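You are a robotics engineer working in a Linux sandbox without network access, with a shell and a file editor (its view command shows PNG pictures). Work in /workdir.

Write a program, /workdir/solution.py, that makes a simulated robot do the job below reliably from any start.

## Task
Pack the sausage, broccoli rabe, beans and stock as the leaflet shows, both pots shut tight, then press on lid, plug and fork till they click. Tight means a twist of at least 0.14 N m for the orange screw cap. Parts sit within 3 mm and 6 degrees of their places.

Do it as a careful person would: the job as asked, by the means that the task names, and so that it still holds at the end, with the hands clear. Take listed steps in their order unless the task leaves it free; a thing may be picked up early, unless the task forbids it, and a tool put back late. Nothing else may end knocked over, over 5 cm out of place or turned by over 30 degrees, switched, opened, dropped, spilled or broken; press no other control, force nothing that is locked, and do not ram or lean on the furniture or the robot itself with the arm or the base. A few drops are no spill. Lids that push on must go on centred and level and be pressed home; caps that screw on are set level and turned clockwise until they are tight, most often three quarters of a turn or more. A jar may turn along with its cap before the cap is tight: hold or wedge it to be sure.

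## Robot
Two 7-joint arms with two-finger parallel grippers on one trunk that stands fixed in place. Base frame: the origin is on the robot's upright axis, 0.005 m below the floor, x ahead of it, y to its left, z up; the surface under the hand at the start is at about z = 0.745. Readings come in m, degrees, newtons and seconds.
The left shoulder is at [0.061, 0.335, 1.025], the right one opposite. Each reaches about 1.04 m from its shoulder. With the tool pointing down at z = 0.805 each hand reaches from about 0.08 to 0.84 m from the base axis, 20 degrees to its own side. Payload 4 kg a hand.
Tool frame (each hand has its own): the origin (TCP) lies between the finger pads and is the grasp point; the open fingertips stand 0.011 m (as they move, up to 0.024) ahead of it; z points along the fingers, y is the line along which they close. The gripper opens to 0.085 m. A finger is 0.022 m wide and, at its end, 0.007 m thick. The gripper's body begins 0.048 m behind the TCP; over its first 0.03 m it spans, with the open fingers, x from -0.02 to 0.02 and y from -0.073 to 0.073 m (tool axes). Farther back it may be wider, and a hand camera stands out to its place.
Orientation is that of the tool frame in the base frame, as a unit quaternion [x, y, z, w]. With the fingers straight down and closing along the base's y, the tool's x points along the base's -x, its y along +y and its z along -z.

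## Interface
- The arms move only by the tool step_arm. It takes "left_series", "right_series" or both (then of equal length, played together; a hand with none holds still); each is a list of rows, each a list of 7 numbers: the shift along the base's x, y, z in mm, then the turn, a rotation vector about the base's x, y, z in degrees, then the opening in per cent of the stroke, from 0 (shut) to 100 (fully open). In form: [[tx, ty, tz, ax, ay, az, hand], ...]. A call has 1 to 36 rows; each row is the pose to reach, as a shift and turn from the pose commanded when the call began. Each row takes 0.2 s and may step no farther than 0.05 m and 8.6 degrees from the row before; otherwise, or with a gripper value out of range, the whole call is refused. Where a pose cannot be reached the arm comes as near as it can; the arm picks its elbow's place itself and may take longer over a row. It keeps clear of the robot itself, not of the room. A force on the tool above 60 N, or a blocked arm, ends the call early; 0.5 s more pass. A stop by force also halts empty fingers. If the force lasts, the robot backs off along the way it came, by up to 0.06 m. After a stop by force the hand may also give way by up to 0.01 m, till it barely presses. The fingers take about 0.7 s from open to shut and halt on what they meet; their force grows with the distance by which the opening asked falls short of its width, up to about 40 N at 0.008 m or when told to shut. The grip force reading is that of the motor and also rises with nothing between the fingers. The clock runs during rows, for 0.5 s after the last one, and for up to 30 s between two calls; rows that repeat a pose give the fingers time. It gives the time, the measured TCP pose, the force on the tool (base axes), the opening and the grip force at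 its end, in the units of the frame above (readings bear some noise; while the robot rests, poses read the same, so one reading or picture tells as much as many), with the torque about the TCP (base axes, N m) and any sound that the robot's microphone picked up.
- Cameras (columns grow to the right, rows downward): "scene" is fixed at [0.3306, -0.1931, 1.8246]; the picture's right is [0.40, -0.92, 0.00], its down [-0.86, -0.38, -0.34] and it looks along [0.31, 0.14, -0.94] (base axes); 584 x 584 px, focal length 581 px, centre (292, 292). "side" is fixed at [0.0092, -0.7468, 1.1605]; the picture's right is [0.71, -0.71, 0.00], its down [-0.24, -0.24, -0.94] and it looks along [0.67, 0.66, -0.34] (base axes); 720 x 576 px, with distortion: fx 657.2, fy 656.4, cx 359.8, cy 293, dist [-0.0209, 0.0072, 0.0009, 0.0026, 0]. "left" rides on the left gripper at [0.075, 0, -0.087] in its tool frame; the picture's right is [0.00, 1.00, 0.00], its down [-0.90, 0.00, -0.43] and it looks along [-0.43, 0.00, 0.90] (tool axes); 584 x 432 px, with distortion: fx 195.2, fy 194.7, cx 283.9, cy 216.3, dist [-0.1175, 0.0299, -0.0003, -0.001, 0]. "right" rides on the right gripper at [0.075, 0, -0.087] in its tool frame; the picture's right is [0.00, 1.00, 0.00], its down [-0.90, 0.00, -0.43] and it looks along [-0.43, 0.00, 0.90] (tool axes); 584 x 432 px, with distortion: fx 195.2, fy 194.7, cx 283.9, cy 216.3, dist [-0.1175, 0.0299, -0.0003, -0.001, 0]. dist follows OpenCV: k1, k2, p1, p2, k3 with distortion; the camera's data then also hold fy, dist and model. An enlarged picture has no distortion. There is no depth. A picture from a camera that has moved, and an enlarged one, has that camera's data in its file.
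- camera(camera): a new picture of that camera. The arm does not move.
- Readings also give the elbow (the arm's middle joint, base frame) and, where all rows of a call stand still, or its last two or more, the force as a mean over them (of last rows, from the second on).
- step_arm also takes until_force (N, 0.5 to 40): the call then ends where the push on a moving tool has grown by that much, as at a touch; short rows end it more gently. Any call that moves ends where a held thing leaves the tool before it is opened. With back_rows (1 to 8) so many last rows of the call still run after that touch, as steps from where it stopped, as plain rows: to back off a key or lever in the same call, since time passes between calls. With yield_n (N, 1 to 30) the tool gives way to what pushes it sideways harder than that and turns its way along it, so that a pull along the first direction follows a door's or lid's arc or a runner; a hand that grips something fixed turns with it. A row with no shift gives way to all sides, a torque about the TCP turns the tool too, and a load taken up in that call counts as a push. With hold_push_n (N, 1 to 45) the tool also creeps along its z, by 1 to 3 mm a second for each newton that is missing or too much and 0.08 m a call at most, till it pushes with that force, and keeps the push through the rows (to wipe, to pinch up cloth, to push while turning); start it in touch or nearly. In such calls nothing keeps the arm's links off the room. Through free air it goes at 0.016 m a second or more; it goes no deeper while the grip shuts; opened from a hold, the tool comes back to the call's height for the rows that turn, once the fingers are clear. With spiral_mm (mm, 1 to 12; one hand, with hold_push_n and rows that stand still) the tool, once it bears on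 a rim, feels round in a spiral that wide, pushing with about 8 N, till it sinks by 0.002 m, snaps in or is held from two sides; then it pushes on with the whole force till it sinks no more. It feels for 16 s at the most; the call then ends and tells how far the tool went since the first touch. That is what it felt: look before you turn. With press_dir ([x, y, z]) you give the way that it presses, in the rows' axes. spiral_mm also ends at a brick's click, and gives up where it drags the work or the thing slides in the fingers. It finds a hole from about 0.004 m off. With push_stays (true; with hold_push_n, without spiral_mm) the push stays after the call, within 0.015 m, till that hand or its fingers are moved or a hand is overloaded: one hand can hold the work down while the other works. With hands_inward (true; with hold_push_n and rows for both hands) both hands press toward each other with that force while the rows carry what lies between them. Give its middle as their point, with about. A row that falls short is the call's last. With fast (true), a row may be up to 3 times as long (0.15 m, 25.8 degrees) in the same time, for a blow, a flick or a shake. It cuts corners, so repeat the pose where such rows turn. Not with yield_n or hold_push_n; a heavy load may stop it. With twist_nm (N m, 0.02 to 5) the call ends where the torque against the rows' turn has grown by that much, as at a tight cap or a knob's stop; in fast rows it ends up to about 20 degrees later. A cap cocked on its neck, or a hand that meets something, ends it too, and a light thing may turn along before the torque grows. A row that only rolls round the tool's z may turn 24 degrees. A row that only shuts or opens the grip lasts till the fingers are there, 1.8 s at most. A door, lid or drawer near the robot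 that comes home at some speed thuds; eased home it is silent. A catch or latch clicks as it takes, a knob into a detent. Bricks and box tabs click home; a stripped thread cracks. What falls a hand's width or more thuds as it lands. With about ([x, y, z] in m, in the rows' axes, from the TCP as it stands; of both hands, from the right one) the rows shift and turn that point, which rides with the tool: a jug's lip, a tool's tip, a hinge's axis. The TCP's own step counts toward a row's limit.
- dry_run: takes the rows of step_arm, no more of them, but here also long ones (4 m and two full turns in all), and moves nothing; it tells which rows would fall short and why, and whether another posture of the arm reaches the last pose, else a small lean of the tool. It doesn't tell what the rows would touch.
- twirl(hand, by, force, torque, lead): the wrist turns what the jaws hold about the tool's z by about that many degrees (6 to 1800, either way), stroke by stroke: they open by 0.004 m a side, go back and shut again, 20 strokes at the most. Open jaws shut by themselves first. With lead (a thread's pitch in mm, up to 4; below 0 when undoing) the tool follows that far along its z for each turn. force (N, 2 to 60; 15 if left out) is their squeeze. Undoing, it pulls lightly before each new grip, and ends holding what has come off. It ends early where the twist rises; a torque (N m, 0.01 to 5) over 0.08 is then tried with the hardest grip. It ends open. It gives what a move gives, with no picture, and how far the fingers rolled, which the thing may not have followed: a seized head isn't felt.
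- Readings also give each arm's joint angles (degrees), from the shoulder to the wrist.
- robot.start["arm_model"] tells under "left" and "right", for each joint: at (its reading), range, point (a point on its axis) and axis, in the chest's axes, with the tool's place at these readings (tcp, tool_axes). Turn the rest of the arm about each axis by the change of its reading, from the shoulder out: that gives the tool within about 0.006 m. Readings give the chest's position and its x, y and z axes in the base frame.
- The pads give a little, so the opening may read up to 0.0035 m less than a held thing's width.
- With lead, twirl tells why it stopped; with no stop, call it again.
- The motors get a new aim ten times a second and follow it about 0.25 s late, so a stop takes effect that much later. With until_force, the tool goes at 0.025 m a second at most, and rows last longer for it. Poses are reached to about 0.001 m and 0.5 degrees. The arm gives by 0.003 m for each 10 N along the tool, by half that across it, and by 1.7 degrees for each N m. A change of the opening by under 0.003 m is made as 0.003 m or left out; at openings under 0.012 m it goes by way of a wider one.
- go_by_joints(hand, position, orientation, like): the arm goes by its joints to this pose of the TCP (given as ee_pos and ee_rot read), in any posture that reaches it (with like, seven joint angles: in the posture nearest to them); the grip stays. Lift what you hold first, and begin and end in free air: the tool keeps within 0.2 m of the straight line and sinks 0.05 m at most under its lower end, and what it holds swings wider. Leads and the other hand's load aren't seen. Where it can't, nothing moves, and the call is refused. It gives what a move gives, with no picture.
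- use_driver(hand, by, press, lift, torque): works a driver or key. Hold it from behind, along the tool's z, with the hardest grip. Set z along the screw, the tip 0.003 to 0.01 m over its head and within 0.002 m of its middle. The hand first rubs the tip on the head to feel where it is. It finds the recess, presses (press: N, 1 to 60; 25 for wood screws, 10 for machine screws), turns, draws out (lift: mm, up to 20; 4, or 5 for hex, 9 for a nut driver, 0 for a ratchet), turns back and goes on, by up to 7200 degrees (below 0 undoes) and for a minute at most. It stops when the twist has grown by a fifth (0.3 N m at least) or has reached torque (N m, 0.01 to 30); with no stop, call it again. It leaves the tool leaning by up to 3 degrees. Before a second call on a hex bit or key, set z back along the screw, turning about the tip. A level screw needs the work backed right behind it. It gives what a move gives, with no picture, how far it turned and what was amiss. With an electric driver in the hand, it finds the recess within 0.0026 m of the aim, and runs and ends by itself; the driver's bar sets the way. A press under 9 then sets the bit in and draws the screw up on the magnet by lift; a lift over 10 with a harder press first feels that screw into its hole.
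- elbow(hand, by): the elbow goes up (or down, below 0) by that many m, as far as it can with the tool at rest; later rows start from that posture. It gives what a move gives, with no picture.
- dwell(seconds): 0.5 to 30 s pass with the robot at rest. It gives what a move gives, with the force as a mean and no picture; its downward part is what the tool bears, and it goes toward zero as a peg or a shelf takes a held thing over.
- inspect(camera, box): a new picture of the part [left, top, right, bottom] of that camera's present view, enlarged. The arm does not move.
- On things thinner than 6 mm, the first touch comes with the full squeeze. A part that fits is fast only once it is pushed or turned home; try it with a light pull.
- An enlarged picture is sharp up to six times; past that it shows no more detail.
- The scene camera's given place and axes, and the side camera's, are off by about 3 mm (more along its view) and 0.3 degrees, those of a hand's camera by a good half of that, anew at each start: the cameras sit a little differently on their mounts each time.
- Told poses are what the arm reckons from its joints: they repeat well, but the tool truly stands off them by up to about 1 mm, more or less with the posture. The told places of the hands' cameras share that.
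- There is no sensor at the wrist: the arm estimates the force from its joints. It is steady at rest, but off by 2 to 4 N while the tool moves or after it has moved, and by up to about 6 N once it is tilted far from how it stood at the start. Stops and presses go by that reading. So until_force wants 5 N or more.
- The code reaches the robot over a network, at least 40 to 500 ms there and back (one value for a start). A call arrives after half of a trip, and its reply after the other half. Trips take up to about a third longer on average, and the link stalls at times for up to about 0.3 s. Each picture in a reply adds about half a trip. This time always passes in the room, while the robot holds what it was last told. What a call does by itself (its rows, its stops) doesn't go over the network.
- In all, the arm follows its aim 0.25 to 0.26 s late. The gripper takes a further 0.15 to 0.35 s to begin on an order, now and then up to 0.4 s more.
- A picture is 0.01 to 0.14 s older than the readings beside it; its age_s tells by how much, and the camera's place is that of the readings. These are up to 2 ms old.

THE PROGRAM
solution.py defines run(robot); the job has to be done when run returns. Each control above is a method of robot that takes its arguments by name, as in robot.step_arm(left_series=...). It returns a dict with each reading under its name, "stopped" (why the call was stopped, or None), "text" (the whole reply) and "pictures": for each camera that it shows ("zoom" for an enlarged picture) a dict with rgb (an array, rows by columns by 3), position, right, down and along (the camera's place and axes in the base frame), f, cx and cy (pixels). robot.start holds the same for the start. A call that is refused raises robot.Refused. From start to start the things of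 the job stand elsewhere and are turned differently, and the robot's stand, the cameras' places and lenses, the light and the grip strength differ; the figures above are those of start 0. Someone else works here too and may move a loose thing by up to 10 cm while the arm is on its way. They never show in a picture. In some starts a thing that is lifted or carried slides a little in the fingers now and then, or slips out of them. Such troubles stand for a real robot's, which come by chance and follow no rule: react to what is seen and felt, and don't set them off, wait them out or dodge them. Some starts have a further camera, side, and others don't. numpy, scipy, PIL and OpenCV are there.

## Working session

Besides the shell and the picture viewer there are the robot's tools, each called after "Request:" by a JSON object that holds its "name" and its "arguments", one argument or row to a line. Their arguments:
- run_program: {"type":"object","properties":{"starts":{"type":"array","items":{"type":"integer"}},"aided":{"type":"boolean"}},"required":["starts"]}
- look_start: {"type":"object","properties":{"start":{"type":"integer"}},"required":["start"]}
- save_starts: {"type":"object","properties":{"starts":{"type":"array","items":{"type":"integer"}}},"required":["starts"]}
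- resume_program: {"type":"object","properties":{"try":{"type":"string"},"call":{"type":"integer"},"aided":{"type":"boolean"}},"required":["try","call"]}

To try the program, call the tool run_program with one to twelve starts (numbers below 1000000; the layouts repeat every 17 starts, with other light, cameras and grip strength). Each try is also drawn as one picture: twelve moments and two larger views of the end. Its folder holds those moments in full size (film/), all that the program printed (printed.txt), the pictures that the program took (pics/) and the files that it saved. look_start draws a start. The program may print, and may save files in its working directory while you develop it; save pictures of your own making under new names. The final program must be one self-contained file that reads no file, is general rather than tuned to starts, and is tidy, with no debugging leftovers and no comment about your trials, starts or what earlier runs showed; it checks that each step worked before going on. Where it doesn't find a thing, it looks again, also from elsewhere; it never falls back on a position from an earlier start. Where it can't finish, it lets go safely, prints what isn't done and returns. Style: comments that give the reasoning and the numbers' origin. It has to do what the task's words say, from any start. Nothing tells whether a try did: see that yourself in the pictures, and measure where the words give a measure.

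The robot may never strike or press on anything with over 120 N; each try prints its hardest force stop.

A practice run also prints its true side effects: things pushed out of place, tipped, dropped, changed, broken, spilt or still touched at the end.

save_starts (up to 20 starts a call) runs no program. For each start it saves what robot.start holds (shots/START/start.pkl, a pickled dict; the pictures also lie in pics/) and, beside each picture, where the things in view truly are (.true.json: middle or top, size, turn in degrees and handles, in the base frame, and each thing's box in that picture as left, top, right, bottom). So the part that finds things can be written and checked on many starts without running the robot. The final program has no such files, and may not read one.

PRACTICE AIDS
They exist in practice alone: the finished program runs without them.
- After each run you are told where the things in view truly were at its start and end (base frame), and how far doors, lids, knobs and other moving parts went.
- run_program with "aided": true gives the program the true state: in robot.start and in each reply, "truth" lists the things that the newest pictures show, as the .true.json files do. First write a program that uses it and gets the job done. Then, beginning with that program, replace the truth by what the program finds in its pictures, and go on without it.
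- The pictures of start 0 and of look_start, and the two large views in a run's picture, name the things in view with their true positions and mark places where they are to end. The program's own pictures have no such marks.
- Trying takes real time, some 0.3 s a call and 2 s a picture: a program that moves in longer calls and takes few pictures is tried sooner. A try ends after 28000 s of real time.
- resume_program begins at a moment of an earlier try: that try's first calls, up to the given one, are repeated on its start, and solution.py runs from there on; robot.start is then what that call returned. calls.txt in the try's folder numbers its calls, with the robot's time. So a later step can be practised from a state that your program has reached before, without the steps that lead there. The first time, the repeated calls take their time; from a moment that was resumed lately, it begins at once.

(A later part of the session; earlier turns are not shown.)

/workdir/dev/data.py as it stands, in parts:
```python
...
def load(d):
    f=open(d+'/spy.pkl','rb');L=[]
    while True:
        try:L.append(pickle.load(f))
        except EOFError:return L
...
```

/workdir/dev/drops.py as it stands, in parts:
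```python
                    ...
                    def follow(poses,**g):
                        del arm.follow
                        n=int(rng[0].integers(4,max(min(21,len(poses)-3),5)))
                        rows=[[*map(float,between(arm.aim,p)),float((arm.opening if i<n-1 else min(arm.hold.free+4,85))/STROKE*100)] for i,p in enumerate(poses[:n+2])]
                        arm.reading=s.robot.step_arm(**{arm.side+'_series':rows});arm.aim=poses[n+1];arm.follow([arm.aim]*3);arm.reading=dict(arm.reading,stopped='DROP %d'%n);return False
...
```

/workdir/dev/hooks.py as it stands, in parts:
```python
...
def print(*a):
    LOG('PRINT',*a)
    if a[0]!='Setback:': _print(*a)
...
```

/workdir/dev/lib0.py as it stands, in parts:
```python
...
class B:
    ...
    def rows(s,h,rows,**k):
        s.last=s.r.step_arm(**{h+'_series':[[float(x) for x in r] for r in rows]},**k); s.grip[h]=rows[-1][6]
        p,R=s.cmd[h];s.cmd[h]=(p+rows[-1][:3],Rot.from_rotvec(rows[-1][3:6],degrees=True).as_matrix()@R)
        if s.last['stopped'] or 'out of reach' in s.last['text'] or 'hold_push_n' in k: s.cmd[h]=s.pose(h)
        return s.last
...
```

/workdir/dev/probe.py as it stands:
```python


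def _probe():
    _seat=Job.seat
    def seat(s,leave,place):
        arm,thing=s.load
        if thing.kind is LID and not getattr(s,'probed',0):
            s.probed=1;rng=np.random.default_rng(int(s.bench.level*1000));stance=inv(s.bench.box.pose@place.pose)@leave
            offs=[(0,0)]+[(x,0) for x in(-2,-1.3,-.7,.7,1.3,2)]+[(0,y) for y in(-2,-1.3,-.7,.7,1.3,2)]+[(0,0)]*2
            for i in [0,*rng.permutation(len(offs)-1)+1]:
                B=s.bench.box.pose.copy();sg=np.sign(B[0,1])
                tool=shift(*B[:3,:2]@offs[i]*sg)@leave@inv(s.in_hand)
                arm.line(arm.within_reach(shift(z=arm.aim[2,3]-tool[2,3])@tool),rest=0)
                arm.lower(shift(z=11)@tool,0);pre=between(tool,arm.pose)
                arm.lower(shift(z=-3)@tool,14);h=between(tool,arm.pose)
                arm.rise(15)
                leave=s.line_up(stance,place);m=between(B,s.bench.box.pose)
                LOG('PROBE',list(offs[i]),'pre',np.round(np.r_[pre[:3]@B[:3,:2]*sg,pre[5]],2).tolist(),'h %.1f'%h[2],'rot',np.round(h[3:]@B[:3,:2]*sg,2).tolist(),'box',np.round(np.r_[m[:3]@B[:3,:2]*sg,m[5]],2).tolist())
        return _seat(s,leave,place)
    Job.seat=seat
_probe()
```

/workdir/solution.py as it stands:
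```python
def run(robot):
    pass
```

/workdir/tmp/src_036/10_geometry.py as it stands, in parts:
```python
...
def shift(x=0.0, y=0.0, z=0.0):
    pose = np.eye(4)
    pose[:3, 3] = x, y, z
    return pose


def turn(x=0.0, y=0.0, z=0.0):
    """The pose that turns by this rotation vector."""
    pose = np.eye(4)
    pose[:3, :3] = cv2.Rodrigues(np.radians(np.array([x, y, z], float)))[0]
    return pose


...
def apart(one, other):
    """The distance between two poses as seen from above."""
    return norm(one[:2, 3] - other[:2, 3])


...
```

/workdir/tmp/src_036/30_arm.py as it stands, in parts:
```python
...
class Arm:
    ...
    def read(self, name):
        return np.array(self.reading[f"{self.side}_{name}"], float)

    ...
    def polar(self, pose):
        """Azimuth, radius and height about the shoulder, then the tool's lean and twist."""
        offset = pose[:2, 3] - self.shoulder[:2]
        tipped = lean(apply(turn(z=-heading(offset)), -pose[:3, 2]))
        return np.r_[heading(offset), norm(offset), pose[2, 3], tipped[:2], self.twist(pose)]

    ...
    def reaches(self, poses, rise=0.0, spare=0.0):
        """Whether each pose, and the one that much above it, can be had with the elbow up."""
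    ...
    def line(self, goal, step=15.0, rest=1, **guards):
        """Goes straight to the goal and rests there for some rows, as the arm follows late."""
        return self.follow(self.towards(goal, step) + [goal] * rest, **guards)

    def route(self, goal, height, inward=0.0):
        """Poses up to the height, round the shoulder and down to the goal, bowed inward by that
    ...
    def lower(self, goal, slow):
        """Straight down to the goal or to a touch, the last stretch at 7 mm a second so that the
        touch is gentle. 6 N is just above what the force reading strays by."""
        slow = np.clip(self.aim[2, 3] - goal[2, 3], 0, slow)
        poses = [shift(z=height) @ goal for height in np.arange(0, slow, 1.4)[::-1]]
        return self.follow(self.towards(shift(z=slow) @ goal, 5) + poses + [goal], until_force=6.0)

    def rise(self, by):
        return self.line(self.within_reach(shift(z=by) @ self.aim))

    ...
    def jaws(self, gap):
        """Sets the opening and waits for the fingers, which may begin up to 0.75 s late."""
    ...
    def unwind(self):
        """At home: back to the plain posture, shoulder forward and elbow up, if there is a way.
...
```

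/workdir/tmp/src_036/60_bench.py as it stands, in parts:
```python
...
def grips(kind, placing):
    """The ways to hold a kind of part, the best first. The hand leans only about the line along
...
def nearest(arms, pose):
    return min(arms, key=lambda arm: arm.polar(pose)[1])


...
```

View /tmp/s.png

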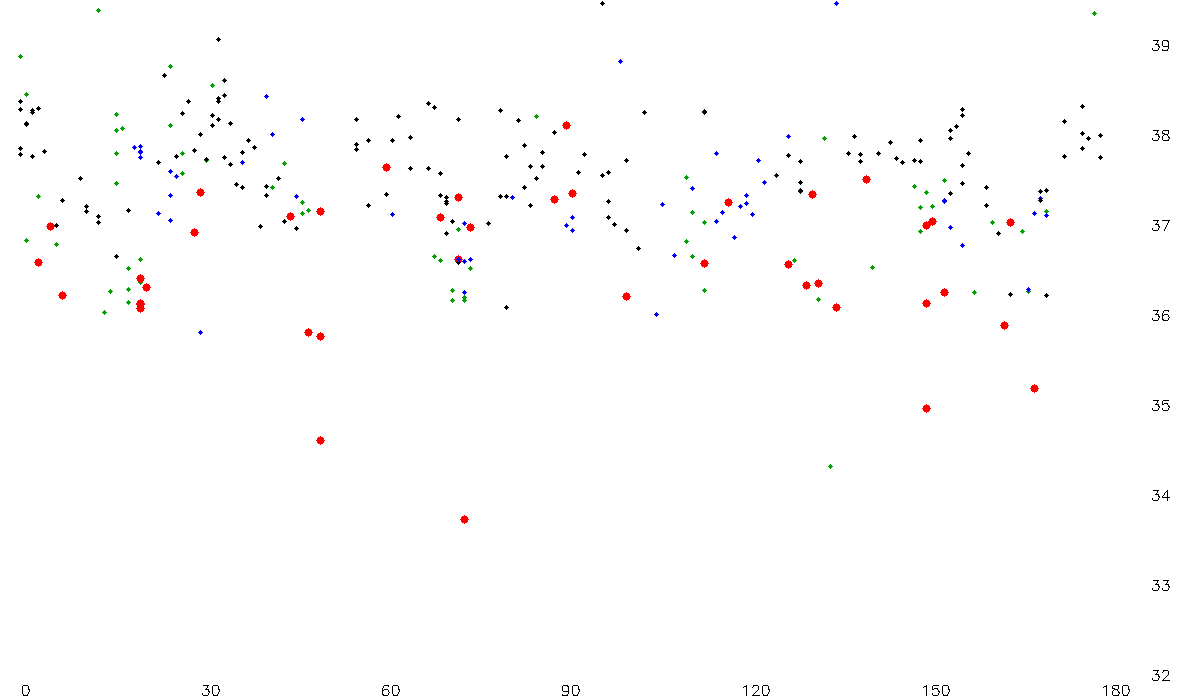

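```bash
cd /workdir/dev; export OMP_NUM_THREADS=1; cat > _t5.py <<'E'
import pickle,sys,numpy as np
f=open('../runs/%s/spy.pkl'%sys.argv[1],'rb')
a,b=int(sys.argv[2]),int(sys.argv[3])
while True:
    try:e=pickle.load(f)
    except EOFError:break
    if a<=e['n']<=b:
      for s in('left','right'):
        r=e['reading'];rows=e['args'].get(s+'_series')
        if not rows:continue
        p=np.array(r[s+'_ee_pos'])
        T=[t for t in e['truth'] or [] if 'broc' in t['name'] and np.linalg.norm(np.array(t['centre'])-p)<.06]
        print(e['n'],round(r['time_s'],1),'cmd',round(rows[-1][6]*.85,1),len(rows),'gap',r[s+'_finger_gap'],'gF',r[s+'_gripper_force'],np.round(p*1000,1),[{k:v for k,v in t.items() if k not in('name',)} for t in T], [l[:160] for l in e['text'].split('\n') if l and not l.startswith(('left_','right_','chest','time_s'))])
E
python _t5.py 036_start12 226 239; python _t5.py 027_start202 244 256;python _t5.py 031_start1 113 126
```

```text
226 410.1 cmd 62.0 5 gap 0.0619 gF 0.0 [ 795.2 -185.7  781.1] [{'centre': [0.797, -0.185, 0.755], 'size': [0.04, 0.04, 0.028], 'yaw': -125.0, 'tilt': 0, 'foot_top_z': [0.741, 0.769]}] ["right joints allow a turn about the tool's z of: [190.0, -180.0]"]
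227 412.5 cmd 35.0 3 gap 0.0376 gF 0.0 [ 795.3 -185.8  781.4] [{'centre': [0.797, -0.185, 0.755], 'size': [0.04, 0.04, 0.028], 'yaw': -125.0, 'tilt': 0, 'foot_top_z': [0.741, 0.77]}] ["right joints allow a turn about the tool's z of: [190.0, -180.0]", 'stopped in row 3 (right hand): the held thing left the tool; the commanded pose is now the measured one']
228 413.5 cmd 35.0 1 gap 0.0352 gF 0.8 [ 795.3 -185.8  781.4] [{'centre': [0.797, -0.185, 0.756], 'size': [0.04, 0.04, 0.028], 'yaw': -125.0, 'tilt': 0, 'foot_top_z': [0.741, 0.77]}] ["right joints allow a turn about the tool's z of: [190.0, -180.0]"]
229 415.1 cmd 42.0 3 gap 0.042 gF 0.0 [ 795.3 -185.8  781.4] [{'centre': [0.797, -0.185, 0.755], 'size': [0.04, 0.04, 0.028], 'yaw': -125.0, 'tilt': 0, 'foot_top_z': [0.741, 0.77]}] ["right joints allow a turn about the tool's z of: [190.0, -180.0]"]
230 417.2 cmd 33.8 3 gap 0.0364 gF 2.1 [ 795.3 -185.9  781.4] [{'centre': [0.797, -0.185, 0.755], 'size': [0.04, 0.04, 0.028], 'yaw': -125.0, 'tilt': 0, 'foot_top_z': [0.741, 0.77]}] ["right joints allow a turn about the tool's z of: [190.0, -180.0]", 'stopped in row 3 (right hand): the held thing left the tool; the commanded pose is now the measured one']
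231 418.1 cmd 33.8 1 gap 0.0343 gF 1.6 [ 795.3 -185.9  781.4] [{'centre': [0.797, -0.185, 0.756], 'size': [0.04, 0.04, 0.028], 'yaw': -125.0, 'tilt': 0, 'foot_top_z': [0.741, 0.77]}] ["right joints allow a turn about the tool's z of: [190.0, -180.0]"]
232 419.8 cmd 42.0 3 gap 0.0424 gF 0.0 [ 795.3 -185.9  781.5] [{'centre': [0.797, -0.185, 0.755], 'size': [0.04, 0.04, 0.028], 'yaw': -125.0, 'tilt': 0, 'foot_top_z': [0.741, 0.77]}] ["right joints allow a turn about the tool's z of: [190.0, -180.0]"]
233 421.5 cmd 32.6 3 gap 0.034 gF 4.7 [ 795.3 -185.9  781.4] [{'centre': [0.797, -0.185, 0.756], 'size': [0.04, 0.04, 0.028], 'yaw': -125.0, 'tilt': 0, 'foot_top_z': [0.741, 0.77]}] ["right joints allow a turn about the tool's z of: [190.0, -180.0]"]
234 422.4 cmd 32.6 1 gap 0.034 gF 4.2 [ 795.3 -185.9  781.4] [{'centre': [0.797, -0.185, 0.756], 'size': [0.04, 0.04, 0.028], 'yaw': -125.0, 'tilt': 0, 'foot_top_z': [0.741, 0.77]}] ["right joints allow a turn about the tool's z of: [190.0, -180.0]"]
235 424.1 cmd 42.0 3 gap 0.0424 gF 0.1 [ 795.3 -185.9  781.5] [{'centre': [0.797, -0.185, 0.755], 'size': [0.04, 0.04, 0.028], 'yaw': -125.0, 'tilt': 0, 'foot_top_z': [0.741, 0.77]}] ["right joints allow a turn about the tool's z of: [190.0, -180.0]"]
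236 426.3 cmd 31.4 3 gap 0.0336 gF 8.6 [ 795.3 -185.9  781.4] [{'centre': [0.797, -0.185, 0.756], 'size': [0.04, 0.04, 0.028], 'yaw': -125.0, 'tilt': 0, 'foot_top_z': [0.741, 0.77]}] ["right joints allow a turn about the tool's z of: [190.0, -180.0]"]
237 427.2 cmd 31.4 1 gap 0.0336 gF 8.8 [ 795.3 -185.9  781.5] [{'centre': [0.797, -0.185, 0.756], 'size': [0.04, 0.04, 0.028], 'yaw': -125.0, 'tilt': 0, 'foot_top_z': [0.741, 0.77]}] ["right joints allow a turn about the tool's z of: [190.0, -180.0]"]
238 432.0 cmd 31.4 21 gap 0.0331 gF 8.4 [449.   48.  849.6] [{'centre': [0.45, 0.049, 0.824], 'size': [0.04, 0.04, 0.028], 'yaw': -95.0, 'tilt': 0, 'foot_top_z': [0.81, 0.838]}] ["right joints allow a turn about the tool's z of: [220.0, -220.0]"]
239 436.9 cmd 31.4 21 gap 0.0331 gF 8.7 [449.4  48.3 781.5] [{'centre': [0.45, 0.05, 0.756], 'size': [0.04, 0.04, 0.028], 'yaw': -95.0, 'tilt': 0, 'foot_top_z': [0.741, 0.77]}] ["right joints allow a turn about the tool's z of: [230.0, -230.0]"]
244 417.8 cmd 62.0 5 gap 0.0619 gF 0.1 [ 724.  -157.9  793.1] [{'centre': [0.727, -0.158, 0.769], 'size': [0.04, 0.04, 0.028], 'yaw': -149.0, 'tilt': 0, 'foot_top_z': [0.755, 0.783]}] ["right joints allow a turn about the tool's z of: [210.0, -200.0]"]
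245 419.9 cmd 35.0 3 gap 0.0384 gF 1.5 [ 724.2 -158.9  792.8] [{'centre': [0.727, -0.157, 0.769], 'size': [0.04, 0.04, 0.028], 'yaw': -149.0, 'tilt': 0, 'foot_top_z': [0.755, 0.783]}] ["right joints allow a turn about the tool's z of: [210.0, -200.0]", 'stopped in row 3 (right hand): the held thing left the tool; the commanded pose is now the measured one']
246 420.7 cmd 35.0 1 gap 0.0353 gF 0.9 [ 724.2 -158.8  792.9] [{'centre': [0.728, -0.158, 0.769], 'size': [0.04, 0.04, 0.028], 'yaw': -148.0, 'tilt': 0, 'foot_top_z': [0.755, 0.783]}] ["right joints allow a turn about the tool's z of: [210.0, -200.0]"]
247 422.2 cmd 42.0 3 gap 0.0426 gF 0.0 [ 724.2 -158.8  792.9] [{'centre': [0.728, -0.158, 0.769], 'size': [0.04, 0.04, 0.028], 'yaw': -148.0, 'tilt': 0, 'foot_top_z': [0.755, 0.783]}] ["right joints allow a turn about the tool's z of: [210.0, -200.0]"]
248 424.1 cmd 33.8 3 gap 0.0365 gF 0.1 [ 724.2 -158.8  793. ] [{'centre': [0.728, -0.158, 0.769], 'size': [0.04, 0.04, 0.028], 'yaw': -148.0, 'tilt': 0, 'foot_top_z': [0.755, 0.783]}] ["right joints allow a turn about the tool's z of: [210.0, -200.0]", 'stopped in row 3 (right hand): the held thing left the tool; the commanded pose is now the measured one']
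249 425.4 cmd 33.8 1 gap 0.0338 gF 2.1 [ 724.2 -158.7  793. ] [{'centre': [0.728, -0.158, 0.769], 'size': [0.04, 0.04, 0.028], 'yaw': -148.0, 'tilt': 0, 'foot_top_z': [0.755, 0.783]}] ["right joints allow a turn about the tool's z of: [210.0, -200.0]"]
250 426.9 cmd 42.0 3 gap 0.0422 gF 0.0 [ 724.2 -158.7  793. ] [{'centre': [0.728, -0.158, 0.769], 'size': [0.04, 0.04, 0.028], 'yaw': -148.0, 'tilt': 0, 'foot_top_z': [0.755, 0.783]}] ["right joints allow a turn about the tool's z of: [210.0, -200.0]"]
251 429.1 cmd 32.6 3 gap 0.0357 gF 0.0 [ 724.2 -158.7  793. ] [{'centre': [0.728, -0.158, 0.769], 'size': [0.04, 0.04, 0.028], 'yaw': -148.0, 'tilt': 0, 'foot_top_z': [0.755, 0.783]}] ["right joints allow a turn about the tool's z of: [210.0, -200.0]", 'stopped in row 3 (right hand): the held thing left the tool; the commanded pose is now the measured one']
252 429.8 cmd 32.6 1 gap 0.0334 gF 3.0 [ 724.2 -158.6  793. ] [{'centre': [0.728, -0.158, 0.769], 'size': [0.04, 0.04, 0.028], 'yaw': -148.0, 'tilt': 0, 'foot_top_z': [0.755, 0.783]}] ["right joints allow a turn about the tool's z of: [210.0, -200.0]"]
253 430.6 cmd 32.6 1 gap 0.0334 gF 3.2 [ 724.2 -158.6  793. ] [{'centre': [0.728, -0.158, 0.769], 'size': [0.04, 0.04, 0.028], 'yaw': -148.0, 'tilt': 0, 'foot_top_z': [0.755, 0.783]}] ["right joints allow a turn about the tool's z of: [210.0, -200.0]"]
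254 432.1 cmd 32.6 5 gap 0.0334 gF 2.9 [ 723.6 -159.   838.6] [{'centre': [0.727, -0.158, 0.814], 'size': [0.04, 0.04, 0.028], 'yaw': -148.0, 'tilt': 0, 'foot_top_z': [0.8, 0.828]}] ["right joints allow a turn about the tool's z of: [200.0, -200.0]"]
255 437.5 cmd 32.6 24 gap 0.0334 gF 2.9 [ 273.6 -650.2  993.4] [{'centre': [0.273, -0.649, 0.969], 'size': [0.04, 0.04, 0.028], 'yaw': 141.0, 'tilt': 10, 'foot_top_z': [0.95, 0.987]}] ["right joints allow a turn about the tool's z of: [240.0, -170.0]"]
256 438.8 cmd 32.6 4 gap 0.0334 gF 2.6 [ 250.  -650.  1000.1] [{'centre': [0.25, -0.649, 0.975], 'size': [0.04, 0.04, 0.028], 'yaw': 138.0, 'tilt': 10, 'foot_top_z': [0.957, 0.993]}] ["right joints allow a turn about the tool's z of: [240.0, -170.0]"]
113 187.2 cmd 62.0 5 gap 0.0632 gF 0.1 [ 711.2 -160.6  782.4] [{'centre': [0.716, -0.158, 0.757], 'size': [0.04, 0.04, 0.028], 'yaw': 133.0, 'tilt': 0, 'foot_top_z': [0.743, 0.771]}] ["right joints allow a turn about the tool's z of: [220.0, -220.0]"]
114 189.4 cmd 35.0 3 gap 0.0384 gF 0.0 [ 711.2 -160.5  782.5] [{'centre': [0.716, -0.159, 0.757], 'size': [0.04, 0.04, 0.028], 'yaw': 133.0, 'tilt': 0, 'foot_top_z': [0.743, 0.771]}] ["right joints allow a turn about the tool's z of: [220.0, -220.0]", 'stopped in row 3 (right hand): the held thing left the tool; the commanded pose is now the measured one']
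115 190.2 cmd 35.0 1 gap 0.0356 gF 2.5 [ 711.2 -160.5  782.5] [{'centre': [0.716, -0.159, 0.757], 'size': [0.04, 0.04, 0.028], 'yaw': 133.0, 'tilt': 0, 'foot_top_z': [0.743, 0.771]}] ["right joints allow a turn about the tool's z of: [220.0, -220.0]"]
116 191.8 cmd 42.0 3 gap 0.0424 gF 0.2 [ 711.2 -160.5  782.5] [{'centre': [0.716, -0.159, 0.757], 'size': [0.04, 0.04, 0.028], 'yaw': 133.0, 'tilt': 0, 'foot_top_z': [0.743, 0.771]}] ["right joints allow a turn about the tool's z of: [220.0, -220.0]"]
117 193.7 cmd 33.8 3 gap 0.044 gF 0.2 [ 711.3 -160.5  782.5] [{'centre': [0.716, -0.159, 0.757], 'size': [0.04, 0.04, 0.028], 'yaw': 133.0, 'tilt': 0, 'foot_top_z': [0.743, 0.771]}] ["right joints allow a turn about the tool's z of: [220.0, -220.0]", 'stopped in row 3 (right hand): the held thing left the tool; the commanded pose is now the measured one']
118 194.5 cmd 33.8 1 gap 0.0332 gF 31.5 [ 711.3 -160.5  782.5] [{'centre': [0.716, -0.159, 0.757], 'size': [0.04, 0.04, 0.028], 'yaw': 133.0, 'tilt': 0, 'foot_top_z': [0.743, 0.771]}] ["right joints allow a turn about the tool's z of: [220.0, -220.0]"]
119 195.3 cmd 33.8 1 gap 0.0364 gF 1.1 [ 711.2 -160.5  782.5] [{'centre': [0.716, -0.159, 0.757], 'size': [0.04, 0.04, 0.028], 'yaw': 133.0, 'tilt': 0, 'foot_top_z': [0.743, 0.771]}] ["right joints allow a turn about the tool's z of: [220.0, -220.0]", 'stopped in row 1 (right hand): the held thing left the tool; the commanded pose is now the measured one']
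120 196.1 cmd 33.8 1 gap 0.0348 gF 1.5 [ 711.2 -160.5  782.5] [{'centre': [0.716, -0.159, 0.757], 'size': [0.04, 0.04, 0.028], 'yaw': 133.0, 'tilt': 0, 'foot_top_z': [0.743, 0.771]}] ["right joints allow a turn about the tool's z of: [220.0, -220.0]"]
121 196.8 cmd 33.8 1 gap 0.0348 gF 1.9 [ 711.2 -160.5  782.5] [{'centre': [0.716, -0.159, 0.757], 'size': [0.04, 0.04, 0.028], 'yaw': 133.0, 'tilt': 0, 'foot_top_z': [0.743, 0.771]}] ["right joints allow a turn about the tool's z of: [220.0, -220.0]"]
122 198.2 cmd 42.0 3 gap 0.0416 gF 0.0 [ 711.2 -160.5  782.5] [{'centre': [0.716, -0.159, 0.757], 'size': [0.04, 0.04, 0.028], 'yaw': 133.0, 'tilt': 0, 'foot_top_z': [0.743, 0.771]}] ["right joints allow a turn about the tool's z of: [220.0, -220.0]"]
123 199.6 cmd 32.6 3 gap 0.0344 gF 4.8 [ 711.3 -160.5  782.5] [{'centre': [0.716, -0.159, 0.757], 'size': [0.04, 0.04, 0.028], 'yaw': 133.0, 'tilt': 0, 'foot_top_z': [0.743, 0.771]}] ["right joints allow a turn about the tool's z of: [220.0, -220.0]"]
124 200.4 cmd 32.6 1 gap 0.0344 gF 5.1 [ 711.3 -160.5  782.5] [{'centre': [0.716, -0.159, 0.757], 'size': [0.04, 0.04, 0.028], 'yaw': 133.0, 'tilt': 0, 'foot_top_z': [0.743, 0.771]}] ["right joints allow a turn about the tool's z of: [220.0, -220.0]"]
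125 204.1 cmd 46.0 15 gap 0.046 gF 0.1 [743.1  51.9 839.1] [] ["right joints allow a turn about the tool's z of: [220.0, -150.0]"]
126 205.7 cmd 32.6 3 gap 0.0328 gF 0.1 [743.6  52.2 839.2] [] ["right joints allow a turn about the tool's z of: [220.0, -150.0]"]
```

```bash
cd /workdir; cat build.sh; cat > dev/squeeze.py <<'E'

def run(robot):
    arms=[Arm(robot,s) for s in('left','right')]
    for a in arms: a.follow(a.route(a.home,1000)); a.unwind()
    def bundles(r): return [t for t in r['truth'] if 'broc' in t['name']]
    B=bundles(robot.camera(camera='scene'))
    seed=int(abs(B[0]['yaw'])+1000*robot.start['pictures']['scene']['position'][0])
    for i,b in enumerate(B):
        p=shift(b['centre'][0]*1000,b['centre'][1]*1000,b['foot_top_z'][0]*1000)
        arm=nearest(arms,p)
        for o in arms:
            if o is not arm and apart(o.aim,o.home)>20: o.follow(o.route(o.home,1000))
        def tool_for(p):
            for g in grips(BUNDLE,True):
                t=p@turn(z=arm.polar(p)[0])@g.pose
                if arm.reaches(t,60,5) and (i==0 or g.cost>0): return t
        arm.jaws(62); arm.follow(arm.route(shift(z=60)@tool_for(p),900))
        b=min(bundles(robot.camera(camera=arm.side)),key=lambda t:norm(np.array(t['centre'])[:2]*1000-p[:2,3]))
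        p=shift(b['centre'][0]*1000,b['centre'][1]*1000,b['foot_top_z'][0]*1000)
        if b['tilt']>1 or tool_for(p) is None: print(i,'skip');continue
        arm.line(shift(z=60)@tool_for(p)); arm.lower(tool_for(p),3)
        cmd=[(32,31,30,29,28)[seed%5],35,33][i];out=[]
        for k in range(1 if i==0 else 10):
            arm.opening=cmd;S=[]
            for n in (3,1,1,1):
                arm.follow([arm.aim]*n);S.append((arm.gap,float(arm.read('gripper_force')),'left the tool' in arm.reading['text']))
            out.append('%.1f/%.0f%s'%(S[-1][0],S[-1][1],'L'*sum(s[2] for s in S)))
            arm.jaws(50)
        arm.rise(80)
        print(i,cmd,*out)
E
cat src/*.py dev/squeeze.py > solution.py; python -c "import ast;ast.parse(open('solution.py').read())"
```

```text
#!/bin/bash
cd /workdir
python - "$1" <<'P'
import glob,sys
s='\n\n\n'.join(open(f).read().strip('\n') for f in sorted(glob.glob('src/*.py')))+'\n'
if sys.argv[1]!='clean': s+='\n'+open('dev/spy.py').read()+open('dev/hooks.py').read()
if sys.argv[1]=='drop': s+=open('dev/drops.py').read()
if sys.argv[1]=='probe': s+=open('dev/probe.py').read()
open('solution.py','w').write(s);compile(s,'s','exec');print(s.count('\n'),'lines')
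P
python -m pyflakes solution.py 2>/dev/null | head
```

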